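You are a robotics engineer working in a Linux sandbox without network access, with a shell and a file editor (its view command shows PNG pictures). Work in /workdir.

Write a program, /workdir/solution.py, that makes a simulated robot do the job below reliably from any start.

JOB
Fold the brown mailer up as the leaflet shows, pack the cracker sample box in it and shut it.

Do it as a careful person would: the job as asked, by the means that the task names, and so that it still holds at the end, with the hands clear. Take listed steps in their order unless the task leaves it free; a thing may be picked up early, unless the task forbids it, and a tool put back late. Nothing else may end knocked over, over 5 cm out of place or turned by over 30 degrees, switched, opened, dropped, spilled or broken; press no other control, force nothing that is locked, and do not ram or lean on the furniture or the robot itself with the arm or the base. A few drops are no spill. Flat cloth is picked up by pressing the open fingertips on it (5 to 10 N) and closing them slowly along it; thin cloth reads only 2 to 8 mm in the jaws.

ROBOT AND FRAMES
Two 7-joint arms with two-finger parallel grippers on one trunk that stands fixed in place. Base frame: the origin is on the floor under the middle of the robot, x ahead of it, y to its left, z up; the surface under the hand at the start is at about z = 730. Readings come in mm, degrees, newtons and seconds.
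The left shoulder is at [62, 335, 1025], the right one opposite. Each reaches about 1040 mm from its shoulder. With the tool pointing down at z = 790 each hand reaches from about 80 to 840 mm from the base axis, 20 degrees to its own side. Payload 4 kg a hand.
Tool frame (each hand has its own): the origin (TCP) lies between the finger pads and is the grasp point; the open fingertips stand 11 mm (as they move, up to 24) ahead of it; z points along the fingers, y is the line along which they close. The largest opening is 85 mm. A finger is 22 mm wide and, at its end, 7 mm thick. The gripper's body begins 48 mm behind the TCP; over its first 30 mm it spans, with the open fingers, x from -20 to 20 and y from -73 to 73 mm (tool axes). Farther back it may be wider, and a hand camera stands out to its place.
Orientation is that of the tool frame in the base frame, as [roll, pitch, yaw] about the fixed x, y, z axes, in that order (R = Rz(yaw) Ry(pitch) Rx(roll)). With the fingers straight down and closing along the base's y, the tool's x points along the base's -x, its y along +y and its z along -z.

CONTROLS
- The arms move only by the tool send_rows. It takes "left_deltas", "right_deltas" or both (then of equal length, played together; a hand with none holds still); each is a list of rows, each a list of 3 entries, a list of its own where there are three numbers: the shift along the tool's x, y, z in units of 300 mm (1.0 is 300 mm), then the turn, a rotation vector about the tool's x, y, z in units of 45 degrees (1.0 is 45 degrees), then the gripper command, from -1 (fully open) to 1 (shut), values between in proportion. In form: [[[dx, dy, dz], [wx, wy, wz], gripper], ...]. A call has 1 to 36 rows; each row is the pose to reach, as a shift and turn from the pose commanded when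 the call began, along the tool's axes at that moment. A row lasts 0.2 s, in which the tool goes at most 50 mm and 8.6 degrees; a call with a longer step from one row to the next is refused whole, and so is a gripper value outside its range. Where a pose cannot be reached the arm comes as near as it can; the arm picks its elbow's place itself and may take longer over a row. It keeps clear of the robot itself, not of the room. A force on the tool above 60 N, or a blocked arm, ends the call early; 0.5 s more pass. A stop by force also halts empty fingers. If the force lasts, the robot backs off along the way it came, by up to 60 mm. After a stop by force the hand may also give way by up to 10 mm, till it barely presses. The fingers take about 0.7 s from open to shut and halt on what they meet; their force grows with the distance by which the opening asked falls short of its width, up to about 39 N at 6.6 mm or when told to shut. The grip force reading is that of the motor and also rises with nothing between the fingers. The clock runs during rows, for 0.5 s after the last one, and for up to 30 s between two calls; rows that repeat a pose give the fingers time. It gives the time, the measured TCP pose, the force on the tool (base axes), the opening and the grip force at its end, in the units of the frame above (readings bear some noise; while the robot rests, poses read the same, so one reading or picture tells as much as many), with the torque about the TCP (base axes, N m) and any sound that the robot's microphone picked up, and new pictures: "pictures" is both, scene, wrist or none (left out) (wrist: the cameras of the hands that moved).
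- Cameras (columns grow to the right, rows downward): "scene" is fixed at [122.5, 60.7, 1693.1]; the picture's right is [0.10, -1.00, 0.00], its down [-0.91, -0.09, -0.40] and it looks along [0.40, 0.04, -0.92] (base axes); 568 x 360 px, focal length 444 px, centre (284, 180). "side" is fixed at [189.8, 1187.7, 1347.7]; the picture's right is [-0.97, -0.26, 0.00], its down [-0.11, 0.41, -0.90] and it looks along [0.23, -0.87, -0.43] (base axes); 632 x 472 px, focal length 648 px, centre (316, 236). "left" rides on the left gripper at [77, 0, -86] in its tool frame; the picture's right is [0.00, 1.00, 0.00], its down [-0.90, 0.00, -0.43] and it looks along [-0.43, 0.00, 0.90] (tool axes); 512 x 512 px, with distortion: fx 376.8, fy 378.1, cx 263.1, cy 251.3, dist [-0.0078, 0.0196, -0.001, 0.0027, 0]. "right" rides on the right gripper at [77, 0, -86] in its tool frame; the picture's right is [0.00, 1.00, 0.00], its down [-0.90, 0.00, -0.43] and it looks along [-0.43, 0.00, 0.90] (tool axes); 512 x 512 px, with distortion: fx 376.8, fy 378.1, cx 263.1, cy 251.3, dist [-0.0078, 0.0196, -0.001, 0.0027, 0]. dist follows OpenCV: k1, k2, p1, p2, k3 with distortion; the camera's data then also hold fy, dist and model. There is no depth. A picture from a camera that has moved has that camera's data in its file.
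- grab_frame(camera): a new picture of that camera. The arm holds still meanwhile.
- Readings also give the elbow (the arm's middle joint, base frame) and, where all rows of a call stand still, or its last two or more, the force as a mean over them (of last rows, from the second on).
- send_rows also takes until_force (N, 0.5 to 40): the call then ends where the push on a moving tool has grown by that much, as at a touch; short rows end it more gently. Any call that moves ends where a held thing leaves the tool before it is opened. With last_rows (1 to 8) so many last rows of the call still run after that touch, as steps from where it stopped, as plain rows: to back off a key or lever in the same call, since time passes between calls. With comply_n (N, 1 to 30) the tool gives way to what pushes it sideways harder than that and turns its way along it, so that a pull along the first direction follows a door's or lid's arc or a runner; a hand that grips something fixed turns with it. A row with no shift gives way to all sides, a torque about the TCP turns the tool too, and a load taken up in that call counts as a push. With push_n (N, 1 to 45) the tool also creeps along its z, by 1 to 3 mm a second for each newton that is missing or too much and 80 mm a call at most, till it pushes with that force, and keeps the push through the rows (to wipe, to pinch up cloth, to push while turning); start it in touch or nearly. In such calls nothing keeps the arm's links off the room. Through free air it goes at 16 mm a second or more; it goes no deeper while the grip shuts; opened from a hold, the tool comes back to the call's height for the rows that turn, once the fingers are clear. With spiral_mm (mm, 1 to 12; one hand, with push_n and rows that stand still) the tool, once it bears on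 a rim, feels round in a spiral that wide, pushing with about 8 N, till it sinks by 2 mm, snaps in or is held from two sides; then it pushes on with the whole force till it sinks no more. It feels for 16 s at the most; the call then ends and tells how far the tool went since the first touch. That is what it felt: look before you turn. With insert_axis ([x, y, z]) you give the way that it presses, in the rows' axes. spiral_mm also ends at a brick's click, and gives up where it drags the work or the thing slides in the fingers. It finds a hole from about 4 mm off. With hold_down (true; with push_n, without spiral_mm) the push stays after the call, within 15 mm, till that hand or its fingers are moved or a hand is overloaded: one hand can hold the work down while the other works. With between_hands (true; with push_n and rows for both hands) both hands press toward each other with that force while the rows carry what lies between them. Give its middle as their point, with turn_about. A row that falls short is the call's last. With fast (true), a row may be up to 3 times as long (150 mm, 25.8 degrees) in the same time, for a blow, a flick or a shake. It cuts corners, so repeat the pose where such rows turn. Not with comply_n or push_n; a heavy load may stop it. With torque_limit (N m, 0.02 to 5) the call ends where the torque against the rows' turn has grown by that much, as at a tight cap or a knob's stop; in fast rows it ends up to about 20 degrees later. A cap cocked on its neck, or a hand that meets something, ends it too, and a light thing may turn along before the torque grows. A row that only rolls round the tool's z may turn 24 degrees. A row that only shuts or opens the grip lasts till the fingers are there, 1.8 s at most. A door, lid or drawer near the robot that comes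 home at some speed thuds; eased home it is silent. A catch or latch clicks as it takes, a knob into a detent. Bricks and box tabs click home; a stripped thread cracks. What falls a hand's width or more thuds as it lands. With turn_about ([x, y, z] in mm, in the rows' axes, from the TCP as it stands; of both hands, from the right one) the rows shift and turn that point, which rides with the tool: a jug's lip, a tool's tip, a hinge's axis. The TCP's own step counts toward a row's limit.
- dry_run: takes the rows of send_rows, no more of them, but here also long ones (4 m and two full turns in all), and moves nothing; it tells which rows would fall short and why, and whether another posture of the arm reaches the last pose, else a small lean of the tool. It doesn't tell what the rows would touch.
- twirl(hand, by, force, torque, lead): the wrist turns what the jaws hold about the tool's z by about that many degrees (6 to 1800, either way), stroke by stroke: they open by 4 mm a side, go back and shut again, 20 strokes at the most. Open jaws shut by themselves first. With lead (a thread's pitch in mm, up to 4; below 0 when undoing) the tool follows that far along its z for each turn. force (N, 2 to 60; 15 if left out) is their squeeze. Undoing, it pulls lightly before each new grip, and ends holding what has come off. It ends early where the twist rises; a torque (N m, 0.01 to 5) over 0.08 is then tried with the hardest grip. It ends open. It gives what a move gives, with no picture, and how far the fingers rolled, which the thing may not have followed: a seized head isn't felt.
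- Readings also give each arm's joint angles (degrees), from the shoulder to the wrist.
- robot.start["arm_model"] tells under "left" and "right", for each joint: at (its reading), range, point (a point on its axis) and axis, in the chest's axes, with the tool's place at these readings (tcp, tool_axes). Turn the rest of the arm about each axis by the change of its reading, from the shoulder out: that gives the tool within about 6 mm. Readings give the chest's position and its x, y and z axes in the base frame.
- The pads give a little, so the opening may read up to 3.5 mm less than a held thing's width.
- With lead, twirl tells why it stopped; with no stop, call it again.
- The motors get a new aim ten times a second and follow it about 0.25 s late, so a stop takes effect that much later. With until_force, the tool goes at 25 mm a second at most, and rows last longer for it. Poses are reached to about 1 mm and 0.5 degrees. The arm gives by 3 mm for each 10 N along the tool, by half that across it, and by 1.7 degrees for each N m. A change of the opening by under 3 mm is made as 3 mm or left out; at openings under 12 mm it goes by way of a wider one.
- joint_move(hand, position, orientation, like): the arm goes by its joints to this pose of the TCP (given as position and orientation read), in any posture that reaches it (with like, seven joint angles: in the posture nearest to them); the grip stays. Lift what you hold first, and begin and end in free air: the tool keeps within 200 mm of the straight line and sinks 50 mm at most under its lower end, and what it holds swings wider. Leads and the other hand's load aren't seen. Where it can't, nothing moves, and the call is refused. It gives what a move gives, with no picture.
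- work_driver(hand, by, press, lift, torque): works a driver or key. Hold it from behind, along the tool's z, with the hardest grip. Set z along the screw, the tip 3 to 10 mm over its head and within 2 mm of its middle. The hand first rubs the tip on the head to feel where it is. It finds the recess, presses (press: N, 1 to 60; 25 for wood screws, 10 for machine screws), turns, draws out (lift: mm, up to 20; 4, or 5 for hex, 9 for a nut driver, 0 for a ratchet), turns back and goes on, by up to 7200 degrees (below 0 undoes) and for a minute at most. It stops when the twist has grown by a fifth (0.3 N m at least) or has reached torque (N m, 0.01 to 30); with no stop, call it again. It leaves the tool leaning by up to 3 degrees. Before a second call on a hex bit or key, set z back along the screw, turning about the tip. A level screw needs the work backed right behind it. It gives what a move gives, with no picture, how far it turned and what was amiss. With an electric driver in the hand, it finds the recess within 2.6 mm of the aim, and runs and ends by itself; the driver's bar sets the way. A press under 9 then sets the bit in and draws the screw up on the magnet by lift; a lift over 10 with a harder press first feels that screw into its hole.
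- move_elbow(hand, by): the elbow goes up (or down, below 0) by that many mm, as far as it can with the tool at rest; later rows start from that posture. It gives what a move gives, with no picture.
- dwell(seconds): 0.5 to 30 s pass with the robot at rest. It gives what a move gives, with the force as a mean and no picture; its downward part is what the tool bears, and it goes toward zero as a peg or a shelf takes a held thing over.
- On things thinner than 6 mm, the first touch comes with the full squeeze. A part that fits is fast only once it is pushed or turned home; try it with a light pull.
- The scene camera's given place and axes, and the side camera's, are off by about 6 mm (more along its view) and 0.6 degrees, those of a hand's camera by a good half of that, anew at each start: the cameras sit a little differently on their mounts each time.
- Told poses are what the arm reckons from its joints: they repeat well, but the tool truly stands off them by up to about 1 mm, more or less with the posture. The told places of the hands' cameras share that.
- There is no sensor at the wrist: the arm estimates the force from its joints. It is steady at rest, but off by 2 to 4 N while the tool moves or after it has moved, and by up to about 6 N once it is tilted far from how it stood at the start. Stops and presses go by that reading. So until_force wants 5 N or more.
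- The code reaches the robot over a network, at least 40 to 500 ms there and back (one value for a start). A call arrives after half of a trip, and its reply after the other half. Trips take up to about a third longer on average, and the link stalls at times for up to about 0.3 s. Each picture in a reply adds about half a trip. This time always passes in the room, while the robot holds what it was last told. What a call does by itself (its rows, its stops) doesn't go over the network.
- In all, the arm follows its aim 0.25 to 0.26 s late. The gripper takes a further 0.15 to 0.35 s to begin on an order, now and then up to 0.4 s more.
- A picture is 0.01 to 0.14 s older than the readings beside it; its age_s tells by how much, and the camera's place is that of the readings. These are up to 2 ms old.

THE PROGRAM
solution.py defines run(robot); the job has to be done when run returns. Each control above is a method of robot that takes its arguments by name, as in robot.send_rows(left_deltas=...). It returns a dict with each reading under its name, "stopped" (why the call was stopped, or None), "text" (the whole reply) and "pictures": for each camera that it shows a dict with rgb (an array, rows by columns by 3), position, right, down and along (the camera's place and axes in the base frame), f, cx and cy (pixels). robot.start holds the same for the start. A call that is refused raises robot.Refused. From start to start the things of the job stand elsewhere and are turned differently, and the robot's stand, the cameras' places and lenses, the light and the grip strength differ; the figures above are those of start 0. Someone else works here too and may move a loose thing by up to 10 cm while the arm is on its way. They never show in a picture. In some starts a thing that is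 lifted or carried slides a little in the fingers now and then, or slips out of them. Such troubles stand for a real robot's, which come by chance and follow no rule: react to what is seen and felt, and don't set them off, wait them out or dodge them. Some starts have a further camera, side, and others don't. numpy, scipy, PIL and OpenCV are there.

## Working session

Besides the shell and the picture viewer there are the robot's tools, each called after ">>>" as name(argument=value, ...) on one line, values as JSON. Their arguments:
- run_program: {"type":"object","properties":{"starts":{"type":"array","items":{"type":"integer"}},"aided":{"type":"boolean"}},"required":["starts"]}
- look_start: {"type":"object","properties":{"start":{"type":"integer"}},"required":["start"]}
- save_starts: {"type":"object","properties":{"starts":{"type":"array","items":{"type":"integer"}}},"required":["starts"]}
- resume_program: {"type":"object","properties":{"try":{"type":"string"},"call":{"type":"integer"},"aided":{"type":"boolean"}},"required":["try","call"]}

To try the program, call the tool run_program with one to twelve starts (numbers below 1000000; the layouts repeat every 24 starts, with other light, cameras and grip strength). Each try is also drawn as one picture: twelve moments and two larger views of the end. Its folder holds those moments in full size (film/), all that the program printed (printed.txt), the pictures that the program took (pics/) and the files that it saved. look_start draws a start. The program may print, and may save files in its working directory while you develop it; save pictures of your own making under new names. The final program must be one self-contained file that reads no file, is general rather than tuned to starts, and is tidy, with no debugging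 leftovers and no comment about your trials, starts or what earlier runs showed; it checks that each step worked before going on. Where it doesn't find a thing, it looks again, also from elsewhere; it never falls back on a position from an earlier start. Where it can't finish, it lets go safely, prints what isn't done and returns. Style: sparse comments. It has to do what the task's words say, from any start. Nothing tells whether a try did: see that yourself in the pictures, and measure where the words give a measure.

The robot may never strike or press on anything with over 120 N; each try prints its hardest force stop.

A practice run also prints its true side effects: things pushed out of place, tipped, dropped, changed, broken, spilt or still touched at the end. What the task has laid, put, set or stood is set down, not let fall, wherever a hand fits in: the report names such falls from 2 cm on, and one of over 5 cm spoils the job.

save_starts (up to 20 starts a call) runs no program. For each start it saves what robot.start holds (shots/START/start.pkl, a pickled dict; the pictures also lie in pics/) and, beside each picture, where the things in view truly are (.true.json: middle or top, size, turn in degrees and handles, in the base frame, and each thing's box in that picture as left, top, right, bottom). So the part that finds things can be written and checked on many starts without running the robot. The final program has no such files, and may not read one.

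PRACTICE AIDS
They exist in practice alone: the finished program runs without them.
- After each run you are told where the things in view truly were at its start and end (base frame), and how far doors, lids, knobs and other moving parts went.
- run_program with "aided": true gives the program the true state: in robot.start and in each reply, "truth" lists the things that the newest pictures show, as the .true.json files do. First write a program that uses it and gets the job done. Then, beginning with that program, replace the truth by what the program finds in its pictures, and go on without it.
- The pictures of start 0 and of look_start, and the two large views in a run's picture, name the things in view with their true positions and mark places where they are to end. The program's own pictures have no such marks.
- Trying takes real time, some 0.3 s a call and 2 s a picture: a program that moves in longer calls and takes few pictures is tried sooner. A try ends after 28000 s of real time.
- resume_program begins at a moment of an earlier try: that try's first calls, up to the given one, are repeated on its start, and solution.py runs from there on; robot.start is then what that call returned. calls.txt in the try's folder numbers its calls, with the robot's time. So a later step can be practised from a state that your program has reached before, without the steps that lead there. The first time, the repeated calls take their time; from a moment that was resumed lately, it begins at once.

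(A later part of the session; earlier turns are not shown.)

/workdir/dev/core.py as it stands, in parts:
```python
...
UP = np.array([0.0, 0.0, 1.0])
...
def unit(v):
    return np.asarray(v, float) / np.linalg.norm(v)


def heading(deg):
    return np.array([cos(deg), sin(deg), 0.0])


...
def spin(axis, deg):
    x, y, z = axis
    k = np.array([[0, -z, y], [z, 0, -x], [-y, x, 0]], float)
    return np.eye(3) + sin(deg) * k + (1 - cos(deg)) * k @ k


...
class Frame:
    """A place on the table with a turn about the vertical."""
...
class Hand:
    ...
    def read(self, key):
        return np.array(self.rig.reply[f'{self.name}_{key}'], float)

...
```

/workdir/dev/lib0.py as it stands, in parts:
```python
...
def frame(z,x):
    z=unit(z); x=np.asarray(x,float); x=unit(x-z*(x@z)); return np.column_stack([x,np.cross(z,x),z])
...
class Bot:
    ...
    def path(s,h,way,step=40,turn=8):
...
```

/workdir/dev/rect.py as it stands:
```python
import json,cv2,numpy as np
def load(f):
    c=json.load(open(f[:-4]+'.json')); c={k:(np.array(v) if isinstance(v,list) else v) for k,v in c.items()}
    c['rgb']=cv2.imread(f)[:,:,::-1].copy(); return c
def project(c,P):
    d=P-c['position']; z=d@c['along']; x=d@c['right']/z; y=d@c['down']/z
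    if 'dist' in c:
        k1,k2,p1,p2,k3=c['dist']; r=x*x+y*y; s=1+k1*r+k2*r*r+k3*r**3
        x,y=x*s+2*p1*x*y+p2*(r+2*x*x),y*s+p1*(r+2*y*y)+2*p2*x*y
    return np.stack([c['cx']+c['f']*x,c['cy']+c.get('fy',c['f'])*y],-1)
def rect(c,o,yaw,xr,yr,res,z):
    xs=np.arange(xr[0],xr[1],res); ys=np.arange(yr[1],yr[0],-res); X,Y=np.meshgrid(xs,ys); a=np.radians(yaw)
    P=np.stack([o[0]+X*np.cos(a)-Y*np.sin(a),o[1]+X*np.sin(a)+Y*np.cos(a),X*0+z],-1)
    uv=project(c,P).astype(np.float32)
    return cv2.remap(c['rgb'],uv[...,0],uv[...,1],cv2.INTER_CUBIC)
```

>>> resume_program(try="043_start2", call=274, aided=true)

```text
start 2: the program ran to its end; ended at 774 s after 76 calls; force stops 0; side effects: none; picture: runs/044_start2/film.png
truly, at the start (base frame, mm): brown mailer middle [551.0, 104.0, 731.0], turned -44.0 degrees; cracker sample box middle [546.0, -108.0, 744.0], turned -24.0 degrees; brown mailer inside top [553.0, 106.0, 733.0], turned -44.0 degrees; brown mailer left lid wing middle [597.0, 304.0, 731.0], turned to 0.0 degrees (shut 90.0, open 0.0); brown mailer left back ear middle [524.0, 251.0, 731.0], turned to 0.0 degrees (shut 90.0, open 0.0); brown mailer lid middle [672.0, 229.0, 731.0], turned to -0.0 degrees (shut 90.0, open 0.0); brown mailer left outer wall middle [461.0, 191.0, 731.0], turned to 0.0 degrees (shut 90.0, open 0.0); brown mailer left wall top middle [440.0, 212.0, 731.0], turned to 0.0 degrees (shut 90.0, open 0.0); brown mailer back wall middle [612.0, 167.0, 731.0], turned to -0.0 degrees (shut 90.0, open 0.0); brown mailer left inner wall middle [419.0, 232.0, 731.0], turned to 0.0 degrees (shut 90.0, open 0.0); brown mailer tuck flap middle [730.0, 288.0, 731.0], turned to -0.0 degrees (shut 90.0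, open 0.0); brown mailer right front ear middle [578.0, -44.0, 731.0], turned to -0.0 degrees (shut 90.0, open 0.0); brown mailer left front ear middle [403.0, 127.0, 731.0], turned to -0.0 degrees (shut 90.0, open 0.0); brown mailer right lid wing middle [750.0, 156.0, 731.0], turned to 0.0 degrees (shut 90.0, open 0.0); brown mailer front wall middle [489.0, 41.0, 731.0], turned to 0.0 degrees (shut 90.0, open 0.0); brown mailer right inner wall middle [683.0, -25.0, 731.0], turned to 0.0 degrees (shut 90.0, open 0.0)
truly, at the end (base frame, mm): brown mailer middle [515.0, 97.0, 731.0], turned -20.0 degrees; cracker sample box middle [515.0, 99.0, 747.0], turned -20.0 degrees; brown mailer inside top [517.0, 101.0, 733.0], turned -20.0 degrees; brown mailer front wall middle [494.0, 39.0, 758.0], turned to 89.1 degrees (shut 90.0, open 0.0); brown mailer tuck flap middle [495.0, 42.0, 757.0], turned to 88.7 degrees (shut 90.0, open 0.0); brown mailer lid middle [515.0, 97.0, 782.0], turned to 90.9 degrees (shut 90.0, open 0.0); brown mailer back wall middle [536.0, 154.0, 758.0], turned to 91.3 degrees (shut 90.0, open 0.0); brown mailer left wall top middle [426.0, 130.0, 785.0], turned to 77.5 degrees (shut 90.0, open 0.0); brown mailer right front ear middle [592.0, 31.0, 757.0], turned to 89.5 degrees (shut 90.0, open 0.0); brown mailer right wall top middle [604.0, 64.0, 785.0], turned to 84.6 degrees (shut 90.0, open 0.0); brown mailer left front ear middle [414.0, 98.0, 757.0], turned to 89.5 degrees (shut 90.0, open 0.0); brown mailer left lid wing middle [437.0, 125.0, 763.0], turned to 101.5 degrees (shut 90.0, open 0.0); brown mailer right lid wing middle [593.0, 67.0, 763.0], turned to 101.2 degrees (shut 90.0, open 0.0); brown mailer left inner wall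 middle [430.0, 129.0, 760.0], turned to 101.5 degrees (shut 90.0, open 0.0); brown mailer right back ear middle [616.0, 95.0, 756.0], turned to 89.5 degrees (shut 90.0, open 0.0); brown mailer right inner wall middle [601.0, 65.0, 759.0], turned to 94.6 degrees (shut 90.0, open 0.0)
truly, parts that move: brown mailer left lid wing turns from 90 (shut) to 0 (open) degrees: 0 at the start, 0 to 172 on the way, 101.5 at the end; brown mailer left back ear turns from 90 (shut) to 0 (open) degrees: 0 at the start, 0 to 0 on the way, 0 at the end; brown mailer lid turns from 90 (shut) to 0 (open) degrees: -0 at the start, -35.5 to 90.9 on the way, 90.9 at the end; brown mailer left outer wall turns from 90 (shut) to 0 (open) degrees: 0 at the start, 0 to 89.6 on the way, 89.6 at the end; brown mailer left wall top turns from 90 (shut) to 0 (open) degrees: 0 at the start, 0 to 77.8 on the way, 77.5 at the end; brown mailer back wall turns from 90 (shut) to 0 (open) degrees: -0 at the start, -0 to 91.5 on the way, 91.3 at the end; brown mailer left inner wall turns from 90 (shut) to 0 (open) degrees: 0 at the start, 0 to 101.5 on the way, 101.5 at the end; brown mailer tuck flap turns from 90 (shut) to 0 (open) degrees: -0 at the start, -0 to 117.2 on the way, 88.7 at the end
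 B=90 L=-32 T=49 lw=96 [0 0 2] -70.0 0
689s in [-64  93 125] F [-3  2 -5] B=90 L=-32 T=49 lw=133 [1 1 2] -71.0 0
696s squeezed 6.8 [-60 101 120] F [-2  2 -4] B=90 L=-32 T=49 lw=172 [1 0 2] -71.0 0
700s rest [-151   86  128] F [ 2  2 -4] B=90 L=-32 lw=102 rw=101 [0 0 2] -70.0 0
width 2.8
723s dragged [  2 -62  13] F [-1 -1  0] F=90 [1 0 2] -20.0 0
726s let go [  2 -63  75] F [ 0 -1 -2] F=90 [1 0 1] -20.0 0
733s fork 16.4 [ 31 -57  41] F [ 1 -1  1] F=90 B=90 L=-32 lw=102 rw=101 [0 0 2] -20.0 0
735s behind [  0 224 129] F [ 1 -1  1] F=90 B=90 L=-32 T=49 lw=102 [0 0 1] -20.0 0
737s 85 [  0 104 149] F [ 1  2 -1] F=90 B=91 L=3 T=60 lw=102 rw=101 [0 0 4] -20.0 2
739s 60 [  0  67 112] F [ 0 -2  0] F=90 B=91 L=26 T=60 lw=102 rw=101 [0 0 3] -20.0 2
741s 45 [ 0 48 83] F [0 1 2] F=89 B=92 L=42 T=60 lw=102 rw=101 [0 0 2] -20.0 0
742s 37 [ 0 35 75] F [0 2 2] F=89 B=92 L=47 T=58 lw=102 rw=101 [-1 -1  1] -20.0 0
746s free [-1 34 73] F [1 1 0] F=89 B=92 L=48 T=48 lw=102 rw=101 [-1 -7  1] -19.0 0
747s 32 [ 0 32 70] F [ 0 -1  1] F=89 B=92 L=51 T=48 lw=102 rw=101 [ 0 -9  1] -20.0 0
752s near [  1 -86  66] F [ 1 -5 -1] F=89 B=91 L=50 T=53 lw=102 rw=101 [ 0 -9  1] -20.0 0
753s -75 [  1 -78  60] F [ 0 -8 -3] F=89 B=91 L=47 T=69 lw=102 rw=101 [ 0 -9  1] -20.0 0
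754s -65 [  1 -69  58] F [  0 -10  -4] F=89 B=91 L=45 T=81 lw=102 rw=101 [ 0 -9  2] -20.0 0
755s -55 [  1 -58  59] F [ 1 -7 -5] F=89 B=91 L=46 T=100 lw=102 rw=101 [ 1 -8  1] -20.0 0
757s 27 [  1 -58  55] F [ 1 -5 -3] F=90 B=91 L=50 T=106 lw=102 rw=101 [ 1 -8  1] -20.0 0
758s 22 [  1 -57  55] F [ 0 -5 -4] F=90 B=91 L=57 T=114 lw=102 rw=101 [ 1 -8  1] -20.0 0
759s 18 [  1 -57  56] F [ 0 -4 -4] F=90 B=91 L=63 T=117 lw=102 rw=101 [ 0 -9  1] -20.0 0
760s 15 [  1 -57  56] F [ 0 -4 -4] F=90 B=91 L=68 T=117 lw=102 rw=101 [ 1 -7  1] -20.0 0
761s off [ 1 27 62] F [1 1 5] F=89 B=91 L=69 T=102 lw=102 rw=101 [ 1 -7  1] -20.0 0
762s 8 [-1 25 56] F [-2 -1  2] F=89 B=91 L=78 T=99 lw=102 rw=101 [ -1 -12   1] -20.0 0
764s 3 [-1 25 53] F [0 0 3] F=89 B=91 L=84 T=95 lw=102 rw=101 [ -1 -13   1] -20.0 0
764s 0 [ 0 24 52] F [0 0 4] F=89 B=91 L=87 T=92 lw=102 rw=101 [ -1 -14   1] -20.0 0
766s -2 [ 0 24 51] F [ 0 -1  1] F=89 B=91 L=90 T=90 lw=102 rw=101 [ -1 -14   1] -20.0 0
766s -4 [ 0 23 50] F [-1 -1  4] F=89 B=91 L=91 T=89 lw=102 rw=101 [ -1 -14   1] -20.0 0
768s let go [  0  25 128] F [ 0 -2 -2] F=89 B=91 L=91 T=89 lw=102 rw=101 [ -1 -14   1] -20.0 0
774s later [  0  25 128] F [ 0 -2 -2] F=89 B=91 L=91 T=89 lw=102 rw=101 [ -1 -14   1] -20.0 0
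```

View /workdir/runs/044_start2/film.png

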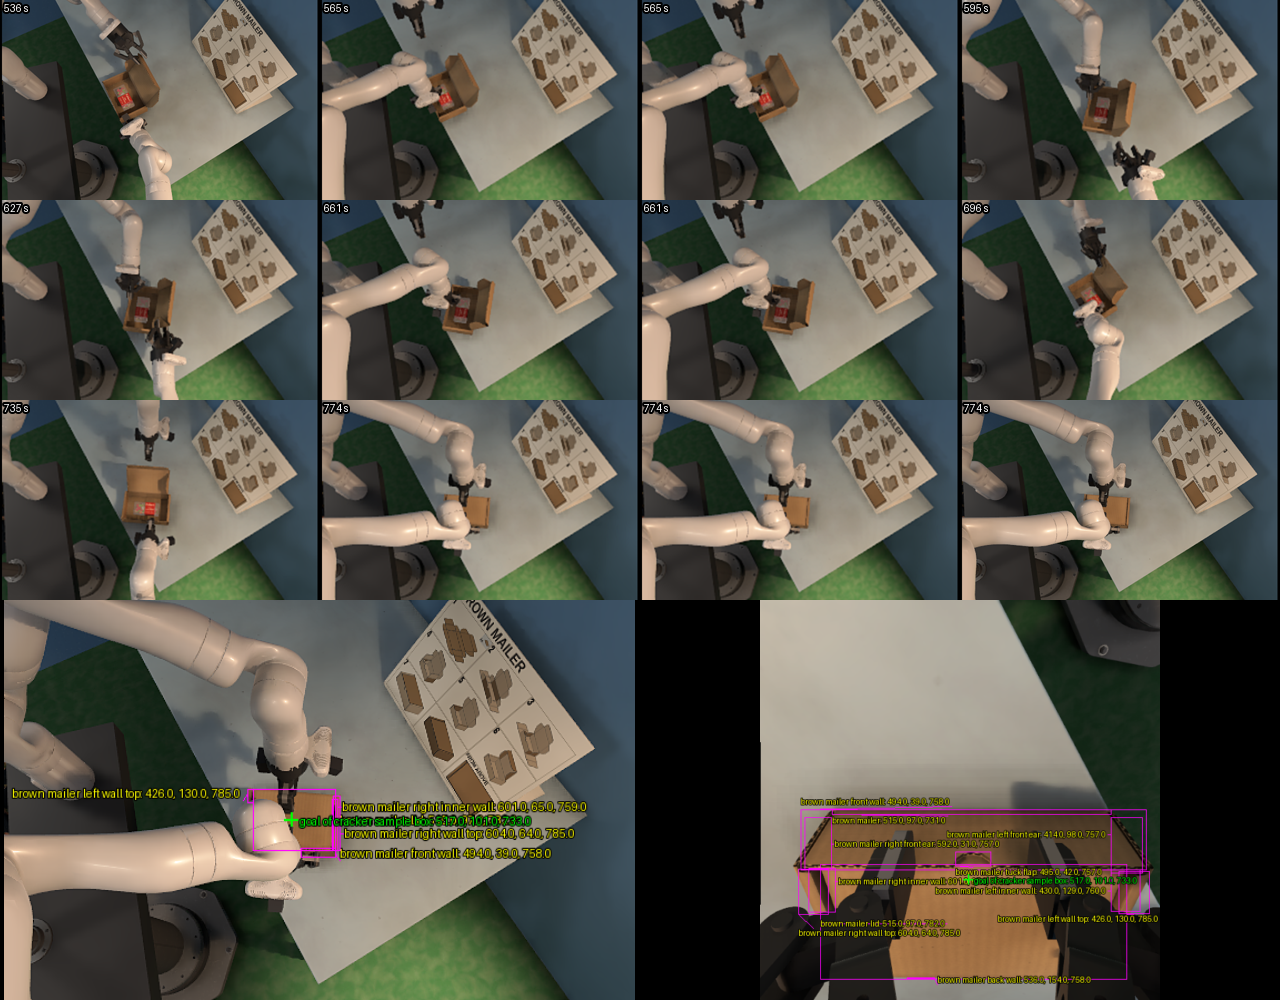

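```bash
cd /workdir; head -10 runs/044_start2/printed.txt | cut -c1-200; cat dev/map.py
```

```text
626s up [ 89  91 126] F [ 5  3 -3] B=90 L=-33 T=49 rw=94 [-1  0  2] -115.0 0
627s in [ 64  96 123] F [ 5  2 -2] B=90 L=-33 T=49 rw=132 [-1  0  2] -114.0 0
634s squeezed 6.8 [ 61 104 118] F [ 5  2 -2] B=90 L=-34 T=49 rw=172 [-1  0  2] -115.0 0
637s rest [150  89 126] F [ 2  3 -4] B=90 L=-32 lw=73 rw=102 [0 0 2] -115.0 0
width 2.8
668s dragged [  1 -60  14] F [ 2  1 -1] F=90 [1 2 2] -70.0 0
670s let go [  2 -62  75] F [1 0 0] F=90 [0 1 1] -70.0 0
F grip 2.8
688s up [-88  88 128] F [ 1  4 -4] B=90 L=-32 T=49 lw=96 [0 0 2] -70.0 0
689s in [-64  93 125] F [-3  2 -5] B=90 L=-32 T=49 lw=133 [1 1 2] -71.0 0
import sys; sys.path.insert(0,'dev')
from rect import *
ims=[]
for s in range(24):
    c=load(f'shots/{s}/pics/000_scene.png')
    im=rect(c,(0,0),-90,(-700,600),(0,1100),4.5,730)[:,:,::-1].copy()
    px=lambda x,y:(int((-y+700)/4.5),int((1100-x)/4.5))
    t=json.load(open(f'shots/{s}/pics/000_scene.true.json')); t=t if isinstance(t,list) else t.get('things',t)
    for x in t:
        if x['name'] in('mailer leaflet','cracker sample box'):
            a=np.radians(x['yaw']); u=np.array([np.cos(a),np.sin(a)]); v=np.array([-u[1],u[0]]); o=np.array(x['centre'][:2])
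            cv2.polylines(im,[np.array([px(*(o+i*u*x['size'][0]/2+j*v*x['size'][1]/2)) for i,j in((1,1),(1,-1),(-1,-1),(-1,1))])],True,(0,0,255),1)
    for x in (400,500,600):
        for y in (0,100,200): cv2.circle(im,px(x,y),1,(255,255,0),-1)
    for y in(335,-335): cv2.circle(im,px(62,y),int(720/4.5),(0,255,255),1)
    cv2.putText(im,str(s),(3,15),0,0.5,(0,255,255),1); ims.append(im)
cv2.imwrite('v/a.png',np.vstack([np.hstack(ims[i:i+6]) for i in range(0,24,6)]))
```

```bash
cd /workdir; python3 dev/map.py
```

```text
(no output)
```

View /workdir/v/a.png

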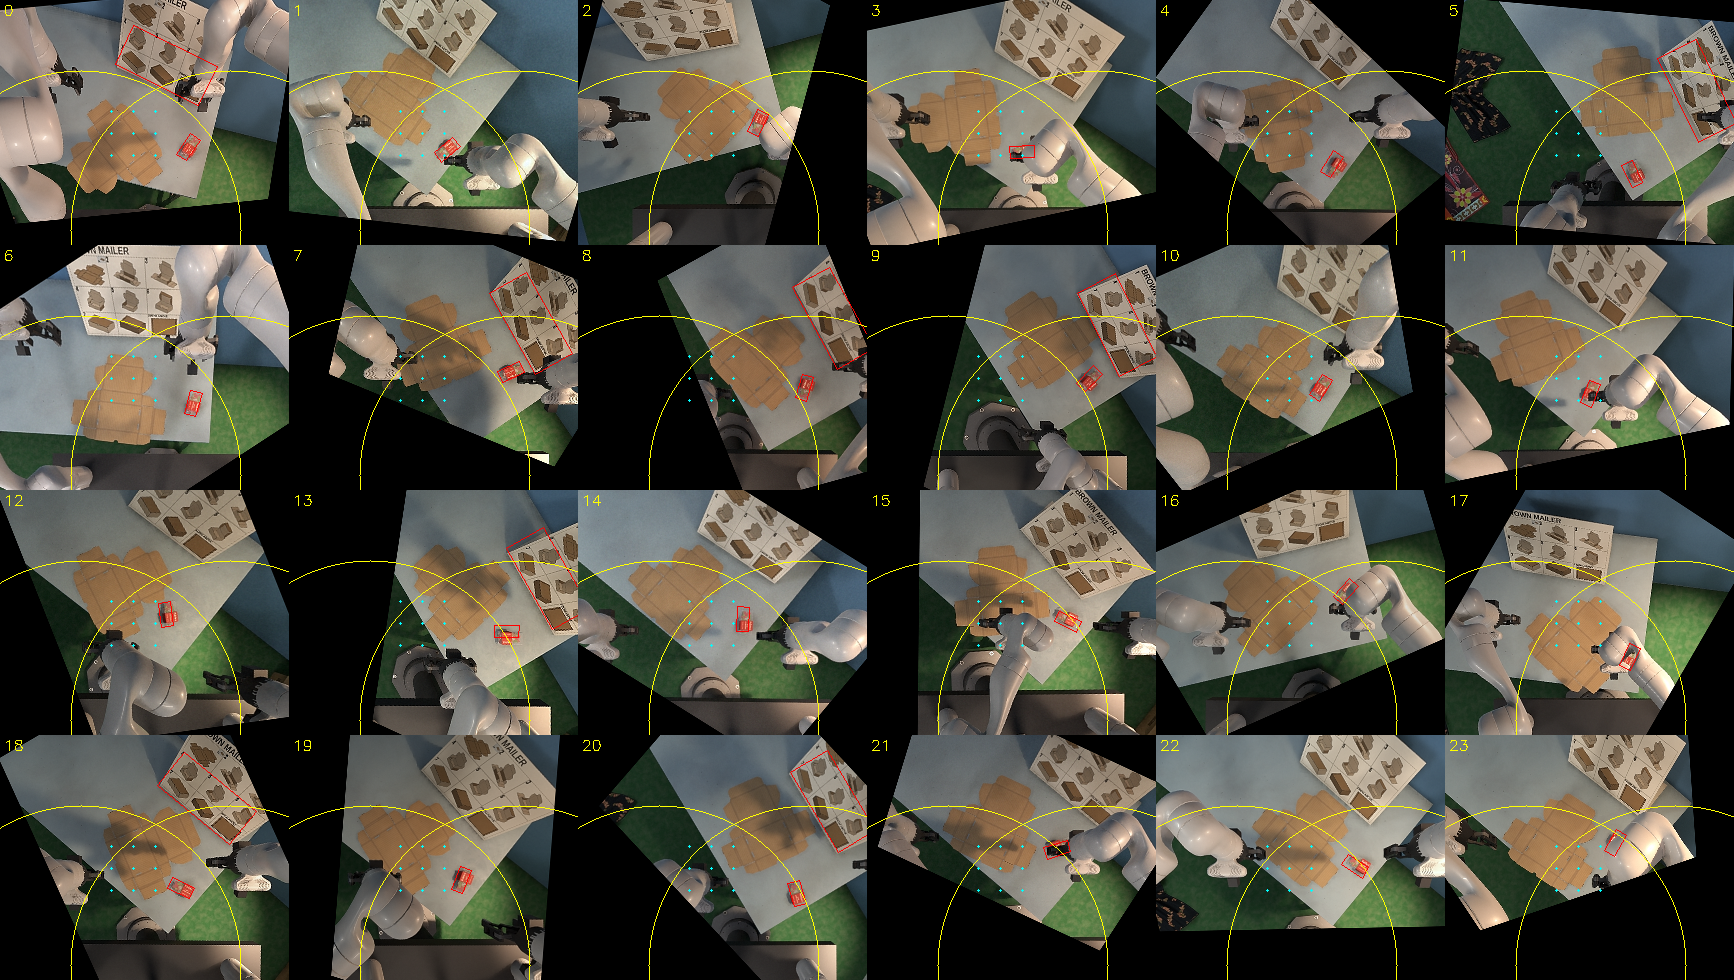

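```bash
cd /workdir; cat > dev/model.py <<'E'


def card_panels():
    """name: (parent, point on the crease, bearing away from the crease, outline), all on the flat blank."""
    def box(x0, x1, y0, y1):
        return [(x0, y0), (x1, y0), (x1, y1), (x0, y1)]

    tuck = [(82, 234.1), (82, 262), (76, 276), (62, 282)]
    panels = {'floor': (None, (0, 0), 0, box(-98.3, 98.3, -61.4, 61.4)),
              'front': ('floor', (0, -61.4), -90, box(-95, 95, -114.5, -61.4)),
              'back': ('floor', (0, 61.4), 90, box(-95, 95, 61.4, 114.1)),
              'lid': ('back', (0, 114.1), 90, box(-87, 87, 114.1, 234.1)),
              'tuck': ('lid', (0, 234.1), 90, tuck + [(-x, y) for x, y in tuck[::-1]])}
    ear = [(95, 63.5), (152.5, 63.5), (152.5, 97), (128, 110), (95, 113)]
    for s, side in SIDES.items():
        half = {'front ear': ('front', 95, [(x, -y) for x, y in ear]),
                'back ear': ('back', 95, ear),
                'wing': ('lid', 87, [(87, 116), (110, 135), (131, 168), (131, 213), (87, 228)]),
                'outer': ('floor', 98.3, box(98.3, 151.3, -61.4, 61.4)),
                'top': (f'{side} outer', 151.3, box(151.3, 158.2, -58.5, 58.5)),
                'inner': (f'{side} top', 158.2, [(158.2, -58.5), (209.5, -56), (209.5, 56), (158.2, 58.5)]),
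                'front tab': (f'{side} inner', 209.5, box(209.5, 212, -43, -22)),
                'back tab': (f'{side} inner', 209.5, box(209.5, 212, 22, 43))}
        for name, (parent, crease, outline) in half.items():
            panels[f'{side} {name}'] = (parent, (s * crease, 0), 90 - 90 * s, [(s * x, y) for x, y in outline])
    return {name: (parent, np.array([*at, CARD / 2]), heading(away - 90), np.c_[outline, np.full(len(outline), CARD / 2)])
            for name, (parent, at, away, outline) in panels.items()}


def card_edges():
    """Rows of panel number, point and direction along all panel edges."""
    rows = []
    for i, (_, _, _, outline) in enumerate(PANELS.values()):
        for a, b in zip(outline, np.roll(outline, -1, 0)):
            n = int(np.linalg.norm(b - a) / 6)
            rows += [[i, *(a + (b - a) * (k + 0.5) / n), *unit(b - a)] for k in range(n)]
    return np.array(rows)


CARD = 2.6
SIDES = {1: 'right', -1: 'left'}
PANELS = card_panels()
EDGES = card_edges()


class Mailer:
    """The jointed card: x, y and yaw of its floor, and the angle of each crease."""

    def __init__(self, values):
        self.values = dict.fromkeys(PANELS, 0.0) | values
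        self.frame = Frame(self['x'], self['y'], self['yaw'])
        placed = {None: (self.frame.R, self.frame.o)}
        for name, (parent, at, axis, _) in PANELS.items():
            R, t = placed[parent]
            turned = R @ spin(axis, self[name]) if self[name] else R
            placed[name] = turned, t + (R - turned) @ at
        self.R, self.t = (np.array([placed[name][k] for name in PANELS]) for k in (0, 1))

    def __getitem__(self, name):
        return self.values[name]

    def changed(self, values):
        return Mailer(self.values | values)

    def place(self, panel, points):
        return np.einsum('...ij,...j->...i', self.R[panel], points) + self.t[panel]

    def silhouette(self, view, shrink=1):
        mask = np.zeros(view.warmth[::shrink, ::shrink].shape, np.uint8)
        for i, (_, _, _, outline) in enumerate(PANELS.values()):
            corners = view.project(self.place(i, np.vstack([outline + CARD / 2 * UP, outline - CARD / 2 * UP])))
            cv2.fillConvexPoly(mask, cv2.convexHull(np.round(corners * 16 / shrink).astype(np.int32)), 1, shift=4)
        return mask
E
python3 --version; python3 - <<'E'
import pickle,json,numpy as np
d=pickle.load(open('shots/2/start.pkl','rb')); print(d.keys()); print({k:(v if k!='rgb' else v.shape) for k,v in d['pictures']['left'].items()}); print([k for k in d['pictures']['scene']])
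t=json.load(open('shots/0/pics/000_scene.true.json')); print(type(t),[x for x in t if 'leaflet' in x['name']])
E
cat > dev/t1.py <<'E'
import pickle,json,sys
exec(open('dev/core.py').read()+open('dev/model.py').read()); sys.path.insert(0,'dev'); import rect
np.set_printoptions(precision=2,suppress=True)
class V: pass
for s in range(0,24,2):
    d=pickle.load(open(f'shots/{s}/start.pkl','rb')); t={x['name']:x for x in json.load(open(f'shots/{s}/pics/000_scene.true.json'))}; m=t['brown mailer']; M=Mailer(dict(x=m['centre'][0],y=m['centre'][1],yaw=m['yaw']))
    out=[]
    for cam in ('scene','left'):
        c=d['pictures'][cam]; v=V(); lg=np.log(cv2.GaussianBlur(c['rgb'].astype(np.float32),(0,0),1)+8); v.warmth=2*lg[...,0]-lg[...,1]-lg[...,2]; v.project=lambda P:rect.project({k:np.array(x) for k,x in c.items()},P)
        k=M.silhouette(v); i=cv2.erode(k,np.ones((13,13)))>0; o=(cv2.dilate(k,np.ones((41,41)))>0)&~(cv2.dilate(k,np.ones((15,15)))>0)
        if i.sum()>2000: out+=[cam,np.percentile(v.warmth[i],[15,50,95]),np.percentile(v.warmth[o],[15,50,85])]
    print(s,*out)
E
python3 dev/t1.py
```

```text
Python 3.13.15
dict_keys(['stopped', 'text', 'time', 'left_position', 'left_orientation', 'left_contact_force', 'left_moment', 'left_grip_width', 'left_gripper_force', 'left_joint angles', 'left_elbow', 'right_position', 'right_orientation', 'right_contact_force', 'right_moment', 'right_grip_width', 'right_gripper_force', 'right_joint angles', 'right_elbow', 'chest position', 'chest axes', 'pictures', 'arm_model'])
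{'position': array([ 474.7,  298.5, 1056.9]), 'right': array([ 9.e-04,  1.e+00, -2.e-04]), 'down': array([ 9.013e-01, -8.000e-04,  4.331e-01]), 'along': array([ 4.331e-01, -6.000e-04, -9.013e-01]), 'f': 376.8, 'cx': 263.1, 'cy': 251.3, 'fy': 378.1, 'dist': array([-0.0078,  0.0196, -0.001 ,  0.0027,  0.    ]), 'model': 'radial', 'age_s': 0.042, 'rgb': (512, 512, 3)}
['position', 'right', 'down', 'along', 'f', 'cx', 'cy', 'age_s', 'rgb']Traceback (most recent call last):
  File "<stdin>", line 3, in <module>
TypeError: string indices must be integers, not 'str'
Traceback (most recent call last):
  File "/workdir/dev/t1.py", line 6, in <module>
    d=pickle.load(open(f'shots/{s}/start.pkl','rb')); t={x['name']:x for x in json.load(open(f'shots/{s}/pics/000_scene.true.json'))}; m=t['brown mailer']; M=Mailer(dict(x=m['centre'][0],y=m['centre'][1],yaw=m['yaw']))
                                                         ~^^^^^^^^
TypeError: string indices must be integers, not 'str'
```

```bash
cd /workdir && ls -la . dev && cat dev/core.py
```

```text
.:
total 52
drwxr-xr-x  8 agent agent  4096 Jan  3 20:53 .
drwxr-xr-x 22 root  root   4096 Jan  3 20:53 ..
drwxr-xr-x  2 agent agent  4096 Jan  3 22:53 dev
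drwxr-xr-x  2 agent agent  4096 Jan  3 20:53 pics
drwxr-xr-x 49 agent agent  4096 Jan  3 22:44 runs
drwxr-xr-x 26 agent agent  4096 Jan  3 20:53 shots
-rw-r--r--  1 agent agent 19109 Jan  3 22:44 solution.py
drwxr-xr-x  3 agent agent  4096 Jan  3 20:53 start0
drwxr-xr-x  2 agent agent  4096 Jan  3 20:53 v

dev:
total 140
drwxr-xr-x 2 agent agent 4096 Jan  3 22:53 .
drwxr-xr-x 8 agent agent 4096 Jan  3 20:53 ..
-rw-r--r-- 1 agent agent 8175 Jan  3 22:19 core.py
-rw-r--r-- 1 agent agent  671 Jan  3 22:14 crop.py
-rw-r--r-- 1 agent agent 1610 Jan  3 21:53 dbg.py
-rw-r--r-- 1 agent agent 1276 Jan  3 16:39 e1.py
-rw-r--r-- 1 agent agent 2217 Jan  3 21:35 e10.py
-rw-r--r-- 1 agent agent  622 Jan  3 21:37 e11.py
-rw-r--r-- 1 agent agent 2336 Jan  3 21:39 e12.py
-rw-r--r-- 1 agent agent 2333 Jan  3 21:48 e13.py
-rw-r--r-- 1 agent agent 3016 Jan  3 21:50 e14.py
-rw-r--r-- 1 agent agent 2504 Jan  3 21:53 e15.py
-rw-r--r-- 1 agent agent  121 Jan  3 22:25 e16.py
-rw-r--r-- 1 agent agent  678 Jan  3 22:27 e17.py
-rw-r--r-- 1 agent agent  516 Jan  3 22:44 e18.py
-rw-r--r-- 1 agent agent 1646 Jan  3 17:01 e2.py
-rw-r--r-- 1 agent agent 1552 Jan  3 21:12 e3.py
-rw-r--r-- 1 agent agent 1236 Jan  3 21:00 e4.py
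-rw-r--r-- 1 agent agent 1761 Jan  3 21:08 e5.py
-rw-r--r-- 1 agent agent  884 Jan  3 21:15 e6.py
-rw-r--r-- 1 agent agent 1933 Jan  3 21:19 e7.py
-rw-r--r-- 1 agent agent 1329 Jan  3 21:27 e8.py
-rw-r--r-- 1 agent agent  407 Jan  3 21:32 e9.py
-rw-r--r-- 1 agent agent 6682 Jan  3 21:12 lib0.py
-rw-r--r-- 1 agent agent 1041 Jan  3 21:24 map.py
-rw-r--r-- 1 agent agent  550 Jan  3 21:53 mk.py
-rw-r--r-- 1 agent agent 3569 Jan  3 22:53 model.py
-rw-r--r-- 1 agent agent  577 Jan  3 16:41 mont.py
-rw-r--r-- 1 agent agent  851 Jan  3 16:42 rect.py
-rw-r--r-- 1 agent agent  955 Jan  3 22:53 t1.py
-rw-r--r-- 1 agent agent 3944 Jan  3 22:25 x.py
-rw-r--r-- 1 agent agent 4262 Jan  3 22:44 y.py
import re
from collections import namedtuple

import cv2
import numpy as np
from scipy.spatial.transform import Rotation

TABLE = 730.0
UP = np.array([0.0, 0.0, 1.0])
JOINT_STIFFNESS = np.array([1200.0] * 4 + [400.0] * 3)
TOOL_GIVE = np.array([0.15, 0.15, 0.3])

Pose = namedtuple('Pose', 'p R gap')


class Failed(Exception):
    pass


def sin(deg):
    return np.sin(np.radians(deg))


def cos(deg):
    return np.cos(np.radians(deg))


def wrap(deg):
    return (deg + 180) % 360 - 180


def unit(v):
    return np.asarray(v, float) / np.linalg.norm(v)


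def heading(deg):
    return np.array([cos(deg), sin(deg), 0.0])


def bearing(v):
    return np.degrees(np.arctan2(v[1], v[0]))


def spin(axis, deg):
    x, y, z = axis
    k = np.array([[0, -z, y], [z, 0, -x], [-y, x, 0]], float)
    return np.eye(3) + sin(deg) * k + (1 - cos(deg)) * k @ k


def tip_length(gap):
    return np.sqrt(57 ** 2 - (gap / 2 - 5.2) ** 2) - 32.4


def attitude(camera, lean=0.0, toward=None):
    """Fingers down, camera on the given bearing, then the hand leant toward a bearing."""
    x = heading(camera)
    return spin(heading((camera if toward is None else toward) + 90), lean) @ np.column_stack([x, np.cross(x, UP), -UP])


class Frame:
    """A place on the table with a turn about the vertical."""

    def __init__(self, x, y, yaw, z=TABLE):
        self.o, self.yaw, self.R = np.array([x, y, z], float), wrap(yaw), spin(UP, yaw)

    def point(self, p):
        return np.asarray(p, float) @ self.R.T + self.o

    def local(self, p):
        return (np.asarray(p, float) - self.o) @ self.R

    def turned(self, deg):
        return Frame(self.o[0], self.o[1], self.yaw + deg, self.o[2])

    def touch(self, p, R, gap=0.0, at=(0.0, 0.0)):
        """The pose that puts the point `at` of the fingertips' end face on p."""
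        R = self.R @ R
        return Pose(self.point(p) - R @ [at[0], at[1], tip_length(gap)], R, gap)


class Hand:
    def __init__(self, rig, name):
        self.rig, self.name = rig, name
        start = rig.robot.start
        model = start['arm_model'][name]
        axes, chest = np.array(start['chest axes']), np.array(start['chest position'])
        self.zero, self.limits = np.array(model['at']), np.array(model['range'])
        self.points = np.array(model['point']) @ axes + chest
        self.axes = np.array([unit(a) for a in model['axis']]) @ axes
        self.tcp, self.tool = np.array(model['tcp']) @ axes + chest, (np.array(model['tool_axes']) @ axes).T
        self.shoulder = self.points[1]
        self.aim = self.pose

    def read(self, key):
        return np.array(self.rig.reply[f'{self.name}_{key}'], float)

    @property
    def pose(self):
        R = Rotation.from_euler('xyz', self.read('orientation'), degrees=True).as_matrix()
        return Pose(self.read('position'), R, float(self.read('grip_width')))

    def forward(self, q):
        R, t, points, axes = np.eye(3), np.zeros(3), [], []
        for point, axis, turn in zip(self.points, self.axes, q - self.zero):
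            points.append(R @ point + t)
            axes.append(R @ axis)
            R = R @ spin(axis, turn)
            t = points[-1] - R @ point
        p, points, axes = R @ self.tcp + t, np.array(points), np.array(axes)
        return p, R @ self.tool, points, np.vstack([np.cross(axes, p - points).T, axes.T])

    def solve(self, pose, q=None):
        q = self.read('joint angles') if q is None else np.array(q, float)
        scale = np.array([1 / 300] * 3 + [1] * 3)
        for _ in range(20):
            p, R, _, J = self.forward(q)
            error = scale * np.r_[pose.p - p, Rotation.from_matrix(pose.R @ R.T).as_rotvec()]
            if error @ error < 1e-6:
                break
            J = J * scale[:, None]
            step = np.degrees(J.T @ np.linalg.solve(J @ J.T + 1e-3 * np.eye(6), error))
            q += step * min(1, 20 / np.abs(step).max())
        return q

    def pressing(self, pose, force):
        """The aim at which the yielding arm stands at pose and exerts force."""
        J = self.forward(self.solve(pose))[3]
        give = J @ (J[:3].T @ force / 1000 / JOINT_STIFFNESS)
        return Pose(pose.p + give[:3] + pose.R @ (TOOL_GIVE * (pose.R.T @ force)),
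                    Rotation.from_rotvec(give[3:]).as_matrix() @ pose.R, pose.gap)

    def line(self, poses, step=45.0, turn=8.0, start=None):
        last, path = start or self.aim, []
        for pose in poses:
            twist = Rotation.from_matrix(last.R.T @ pose.R).as_rotvec()
            n = int(max(np.linalg.norm(pose.p - last.p) / step, np.degrees(np.linalg.norm(twist)) / turn) - 1e-6) + 1
            for s in np.arange(1, n + 1) / n:
                path.append(Pose(last.p + s * (pose.p - last.p), last.R @ Rotation.from_rotvec(s * twist).as_matrix(), pose.gap))
            last = pose
        return path

    def flight(self, goal, height=0.0):
        """Up, across and down to goal, rolling whichever way keeps the last joint in range."""
        a, b = (pose._replace(p=np.r_[pose.p[:2], max(pose.p[2], TABLE + height)]) for pose in (self.aim, goal))
        axis = np.cross(a.R[:, 2], b.R[:, 2])
        swing = np.degrees(np.arctan2(np.linalg.norm(axis), a.R[:, 2] @ b.R[:, 2]))
        axis = unit(axis) if swing > 1e-3 else UP
        roll = bearing((spin(axis, swing) @ a.R).T @ b.R[:, 0])
        options = []
        for r in (roll, roll - np.copysign(360, roll)):
            n = int(max(np.linalg.norm(b.p - a.p) / 45, np.hypot(r, swing) / 7.9)) + 1
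            across = [Pose(a.p + s * (b.p - a.p), spin(axis, s * swing) @ a.R @ spin(UP, s * r), b.gap) for s in np.arange(1, n + 1) / n]
            path, q = self.line([a] * bool(a.p[2] > self.aim.p[2]) + across + [goal] * bool(b.p[2] > goal.p[2])), None
            for pose in path:
                q = self.solve(pose, q)
            options.append((abs(q[6]), path))
        return min(options, key=lambda option: option[0])[1]

    def rows(self, path):
        p, R, _ = self.aim
        return [[(R.T @ (pose.p - p) / 300).tolist(),
                 (Rotation.from_matrix(R.T @ pose.R).as_rotvec(degrees=True) / 45).tolist(),
                 float(np.clip(1 - pose.gap / 42.5, -1, 1))] for pose in path]

    def go(self, *poses, step=45.0, turn=8.0, **options):
        return self.rig.play({self: self.line(poses, step, turn)}, **options)

    def fly(self, goal, height=0.0):
        return self.rig.play({self: self.flight(goal, height)})


class Rig:
    def __init__(self, robot):
        self.robot, self.reply = robot, robot.start
        self.left, self.right = Hand(self, 'left'), Hand(self, 'right')
        restore(self)  #DEV

    def play(self, paths, carrying=False, **options):
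        """Plays the hands' paths together; False if the robot stopped short."""
        n, done = max(map(len, paths.values())), 0
        paths = {hand: path + path[-1:] * (n - len(path)) for hand, path in paths.items()}
        while done < n:
            parts = {hand: hand.line(path[done:done + 1], 49, 8.5) for hand, path in paths.items()}
            lead = max(map(len, parts.values()))
            end = min(n, done + 37 - lead)
            rows = {f'{hand.name}_deltas': hand.rows(part + part[-1:] * (lead - len(part)) + paths[hand][done + 1:end])
                    for hand, part in parts.items()}
            self.reply = self.robot.send_rows(**rows, **options)
            stopped, text = self.reply['stopped'], self.reply['text']
            if stopped:
                paths = {hand: paths.get(hand, [hand.aim] * n) for hand in (self.left, self.right)}
            for hand, path in paths.items():
                hand.aim = path[end - 1]
                if stopped or f'{hand.name} hand out of reach' in text:
                    hand.aim = hand.pose._replace(gap=hand.aim.gap)
            trace(self)  #DEV
            # Card that springs off both fingertips is reported like a lost load.
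            if stopped and (carrying or 'left the tool' not in stopped):
                return False
            done = min(done + max(1, int(re.search(r'stopped in row (\d+)', text)[1]) - lead), n - 1) if stopped else end
        return True
```

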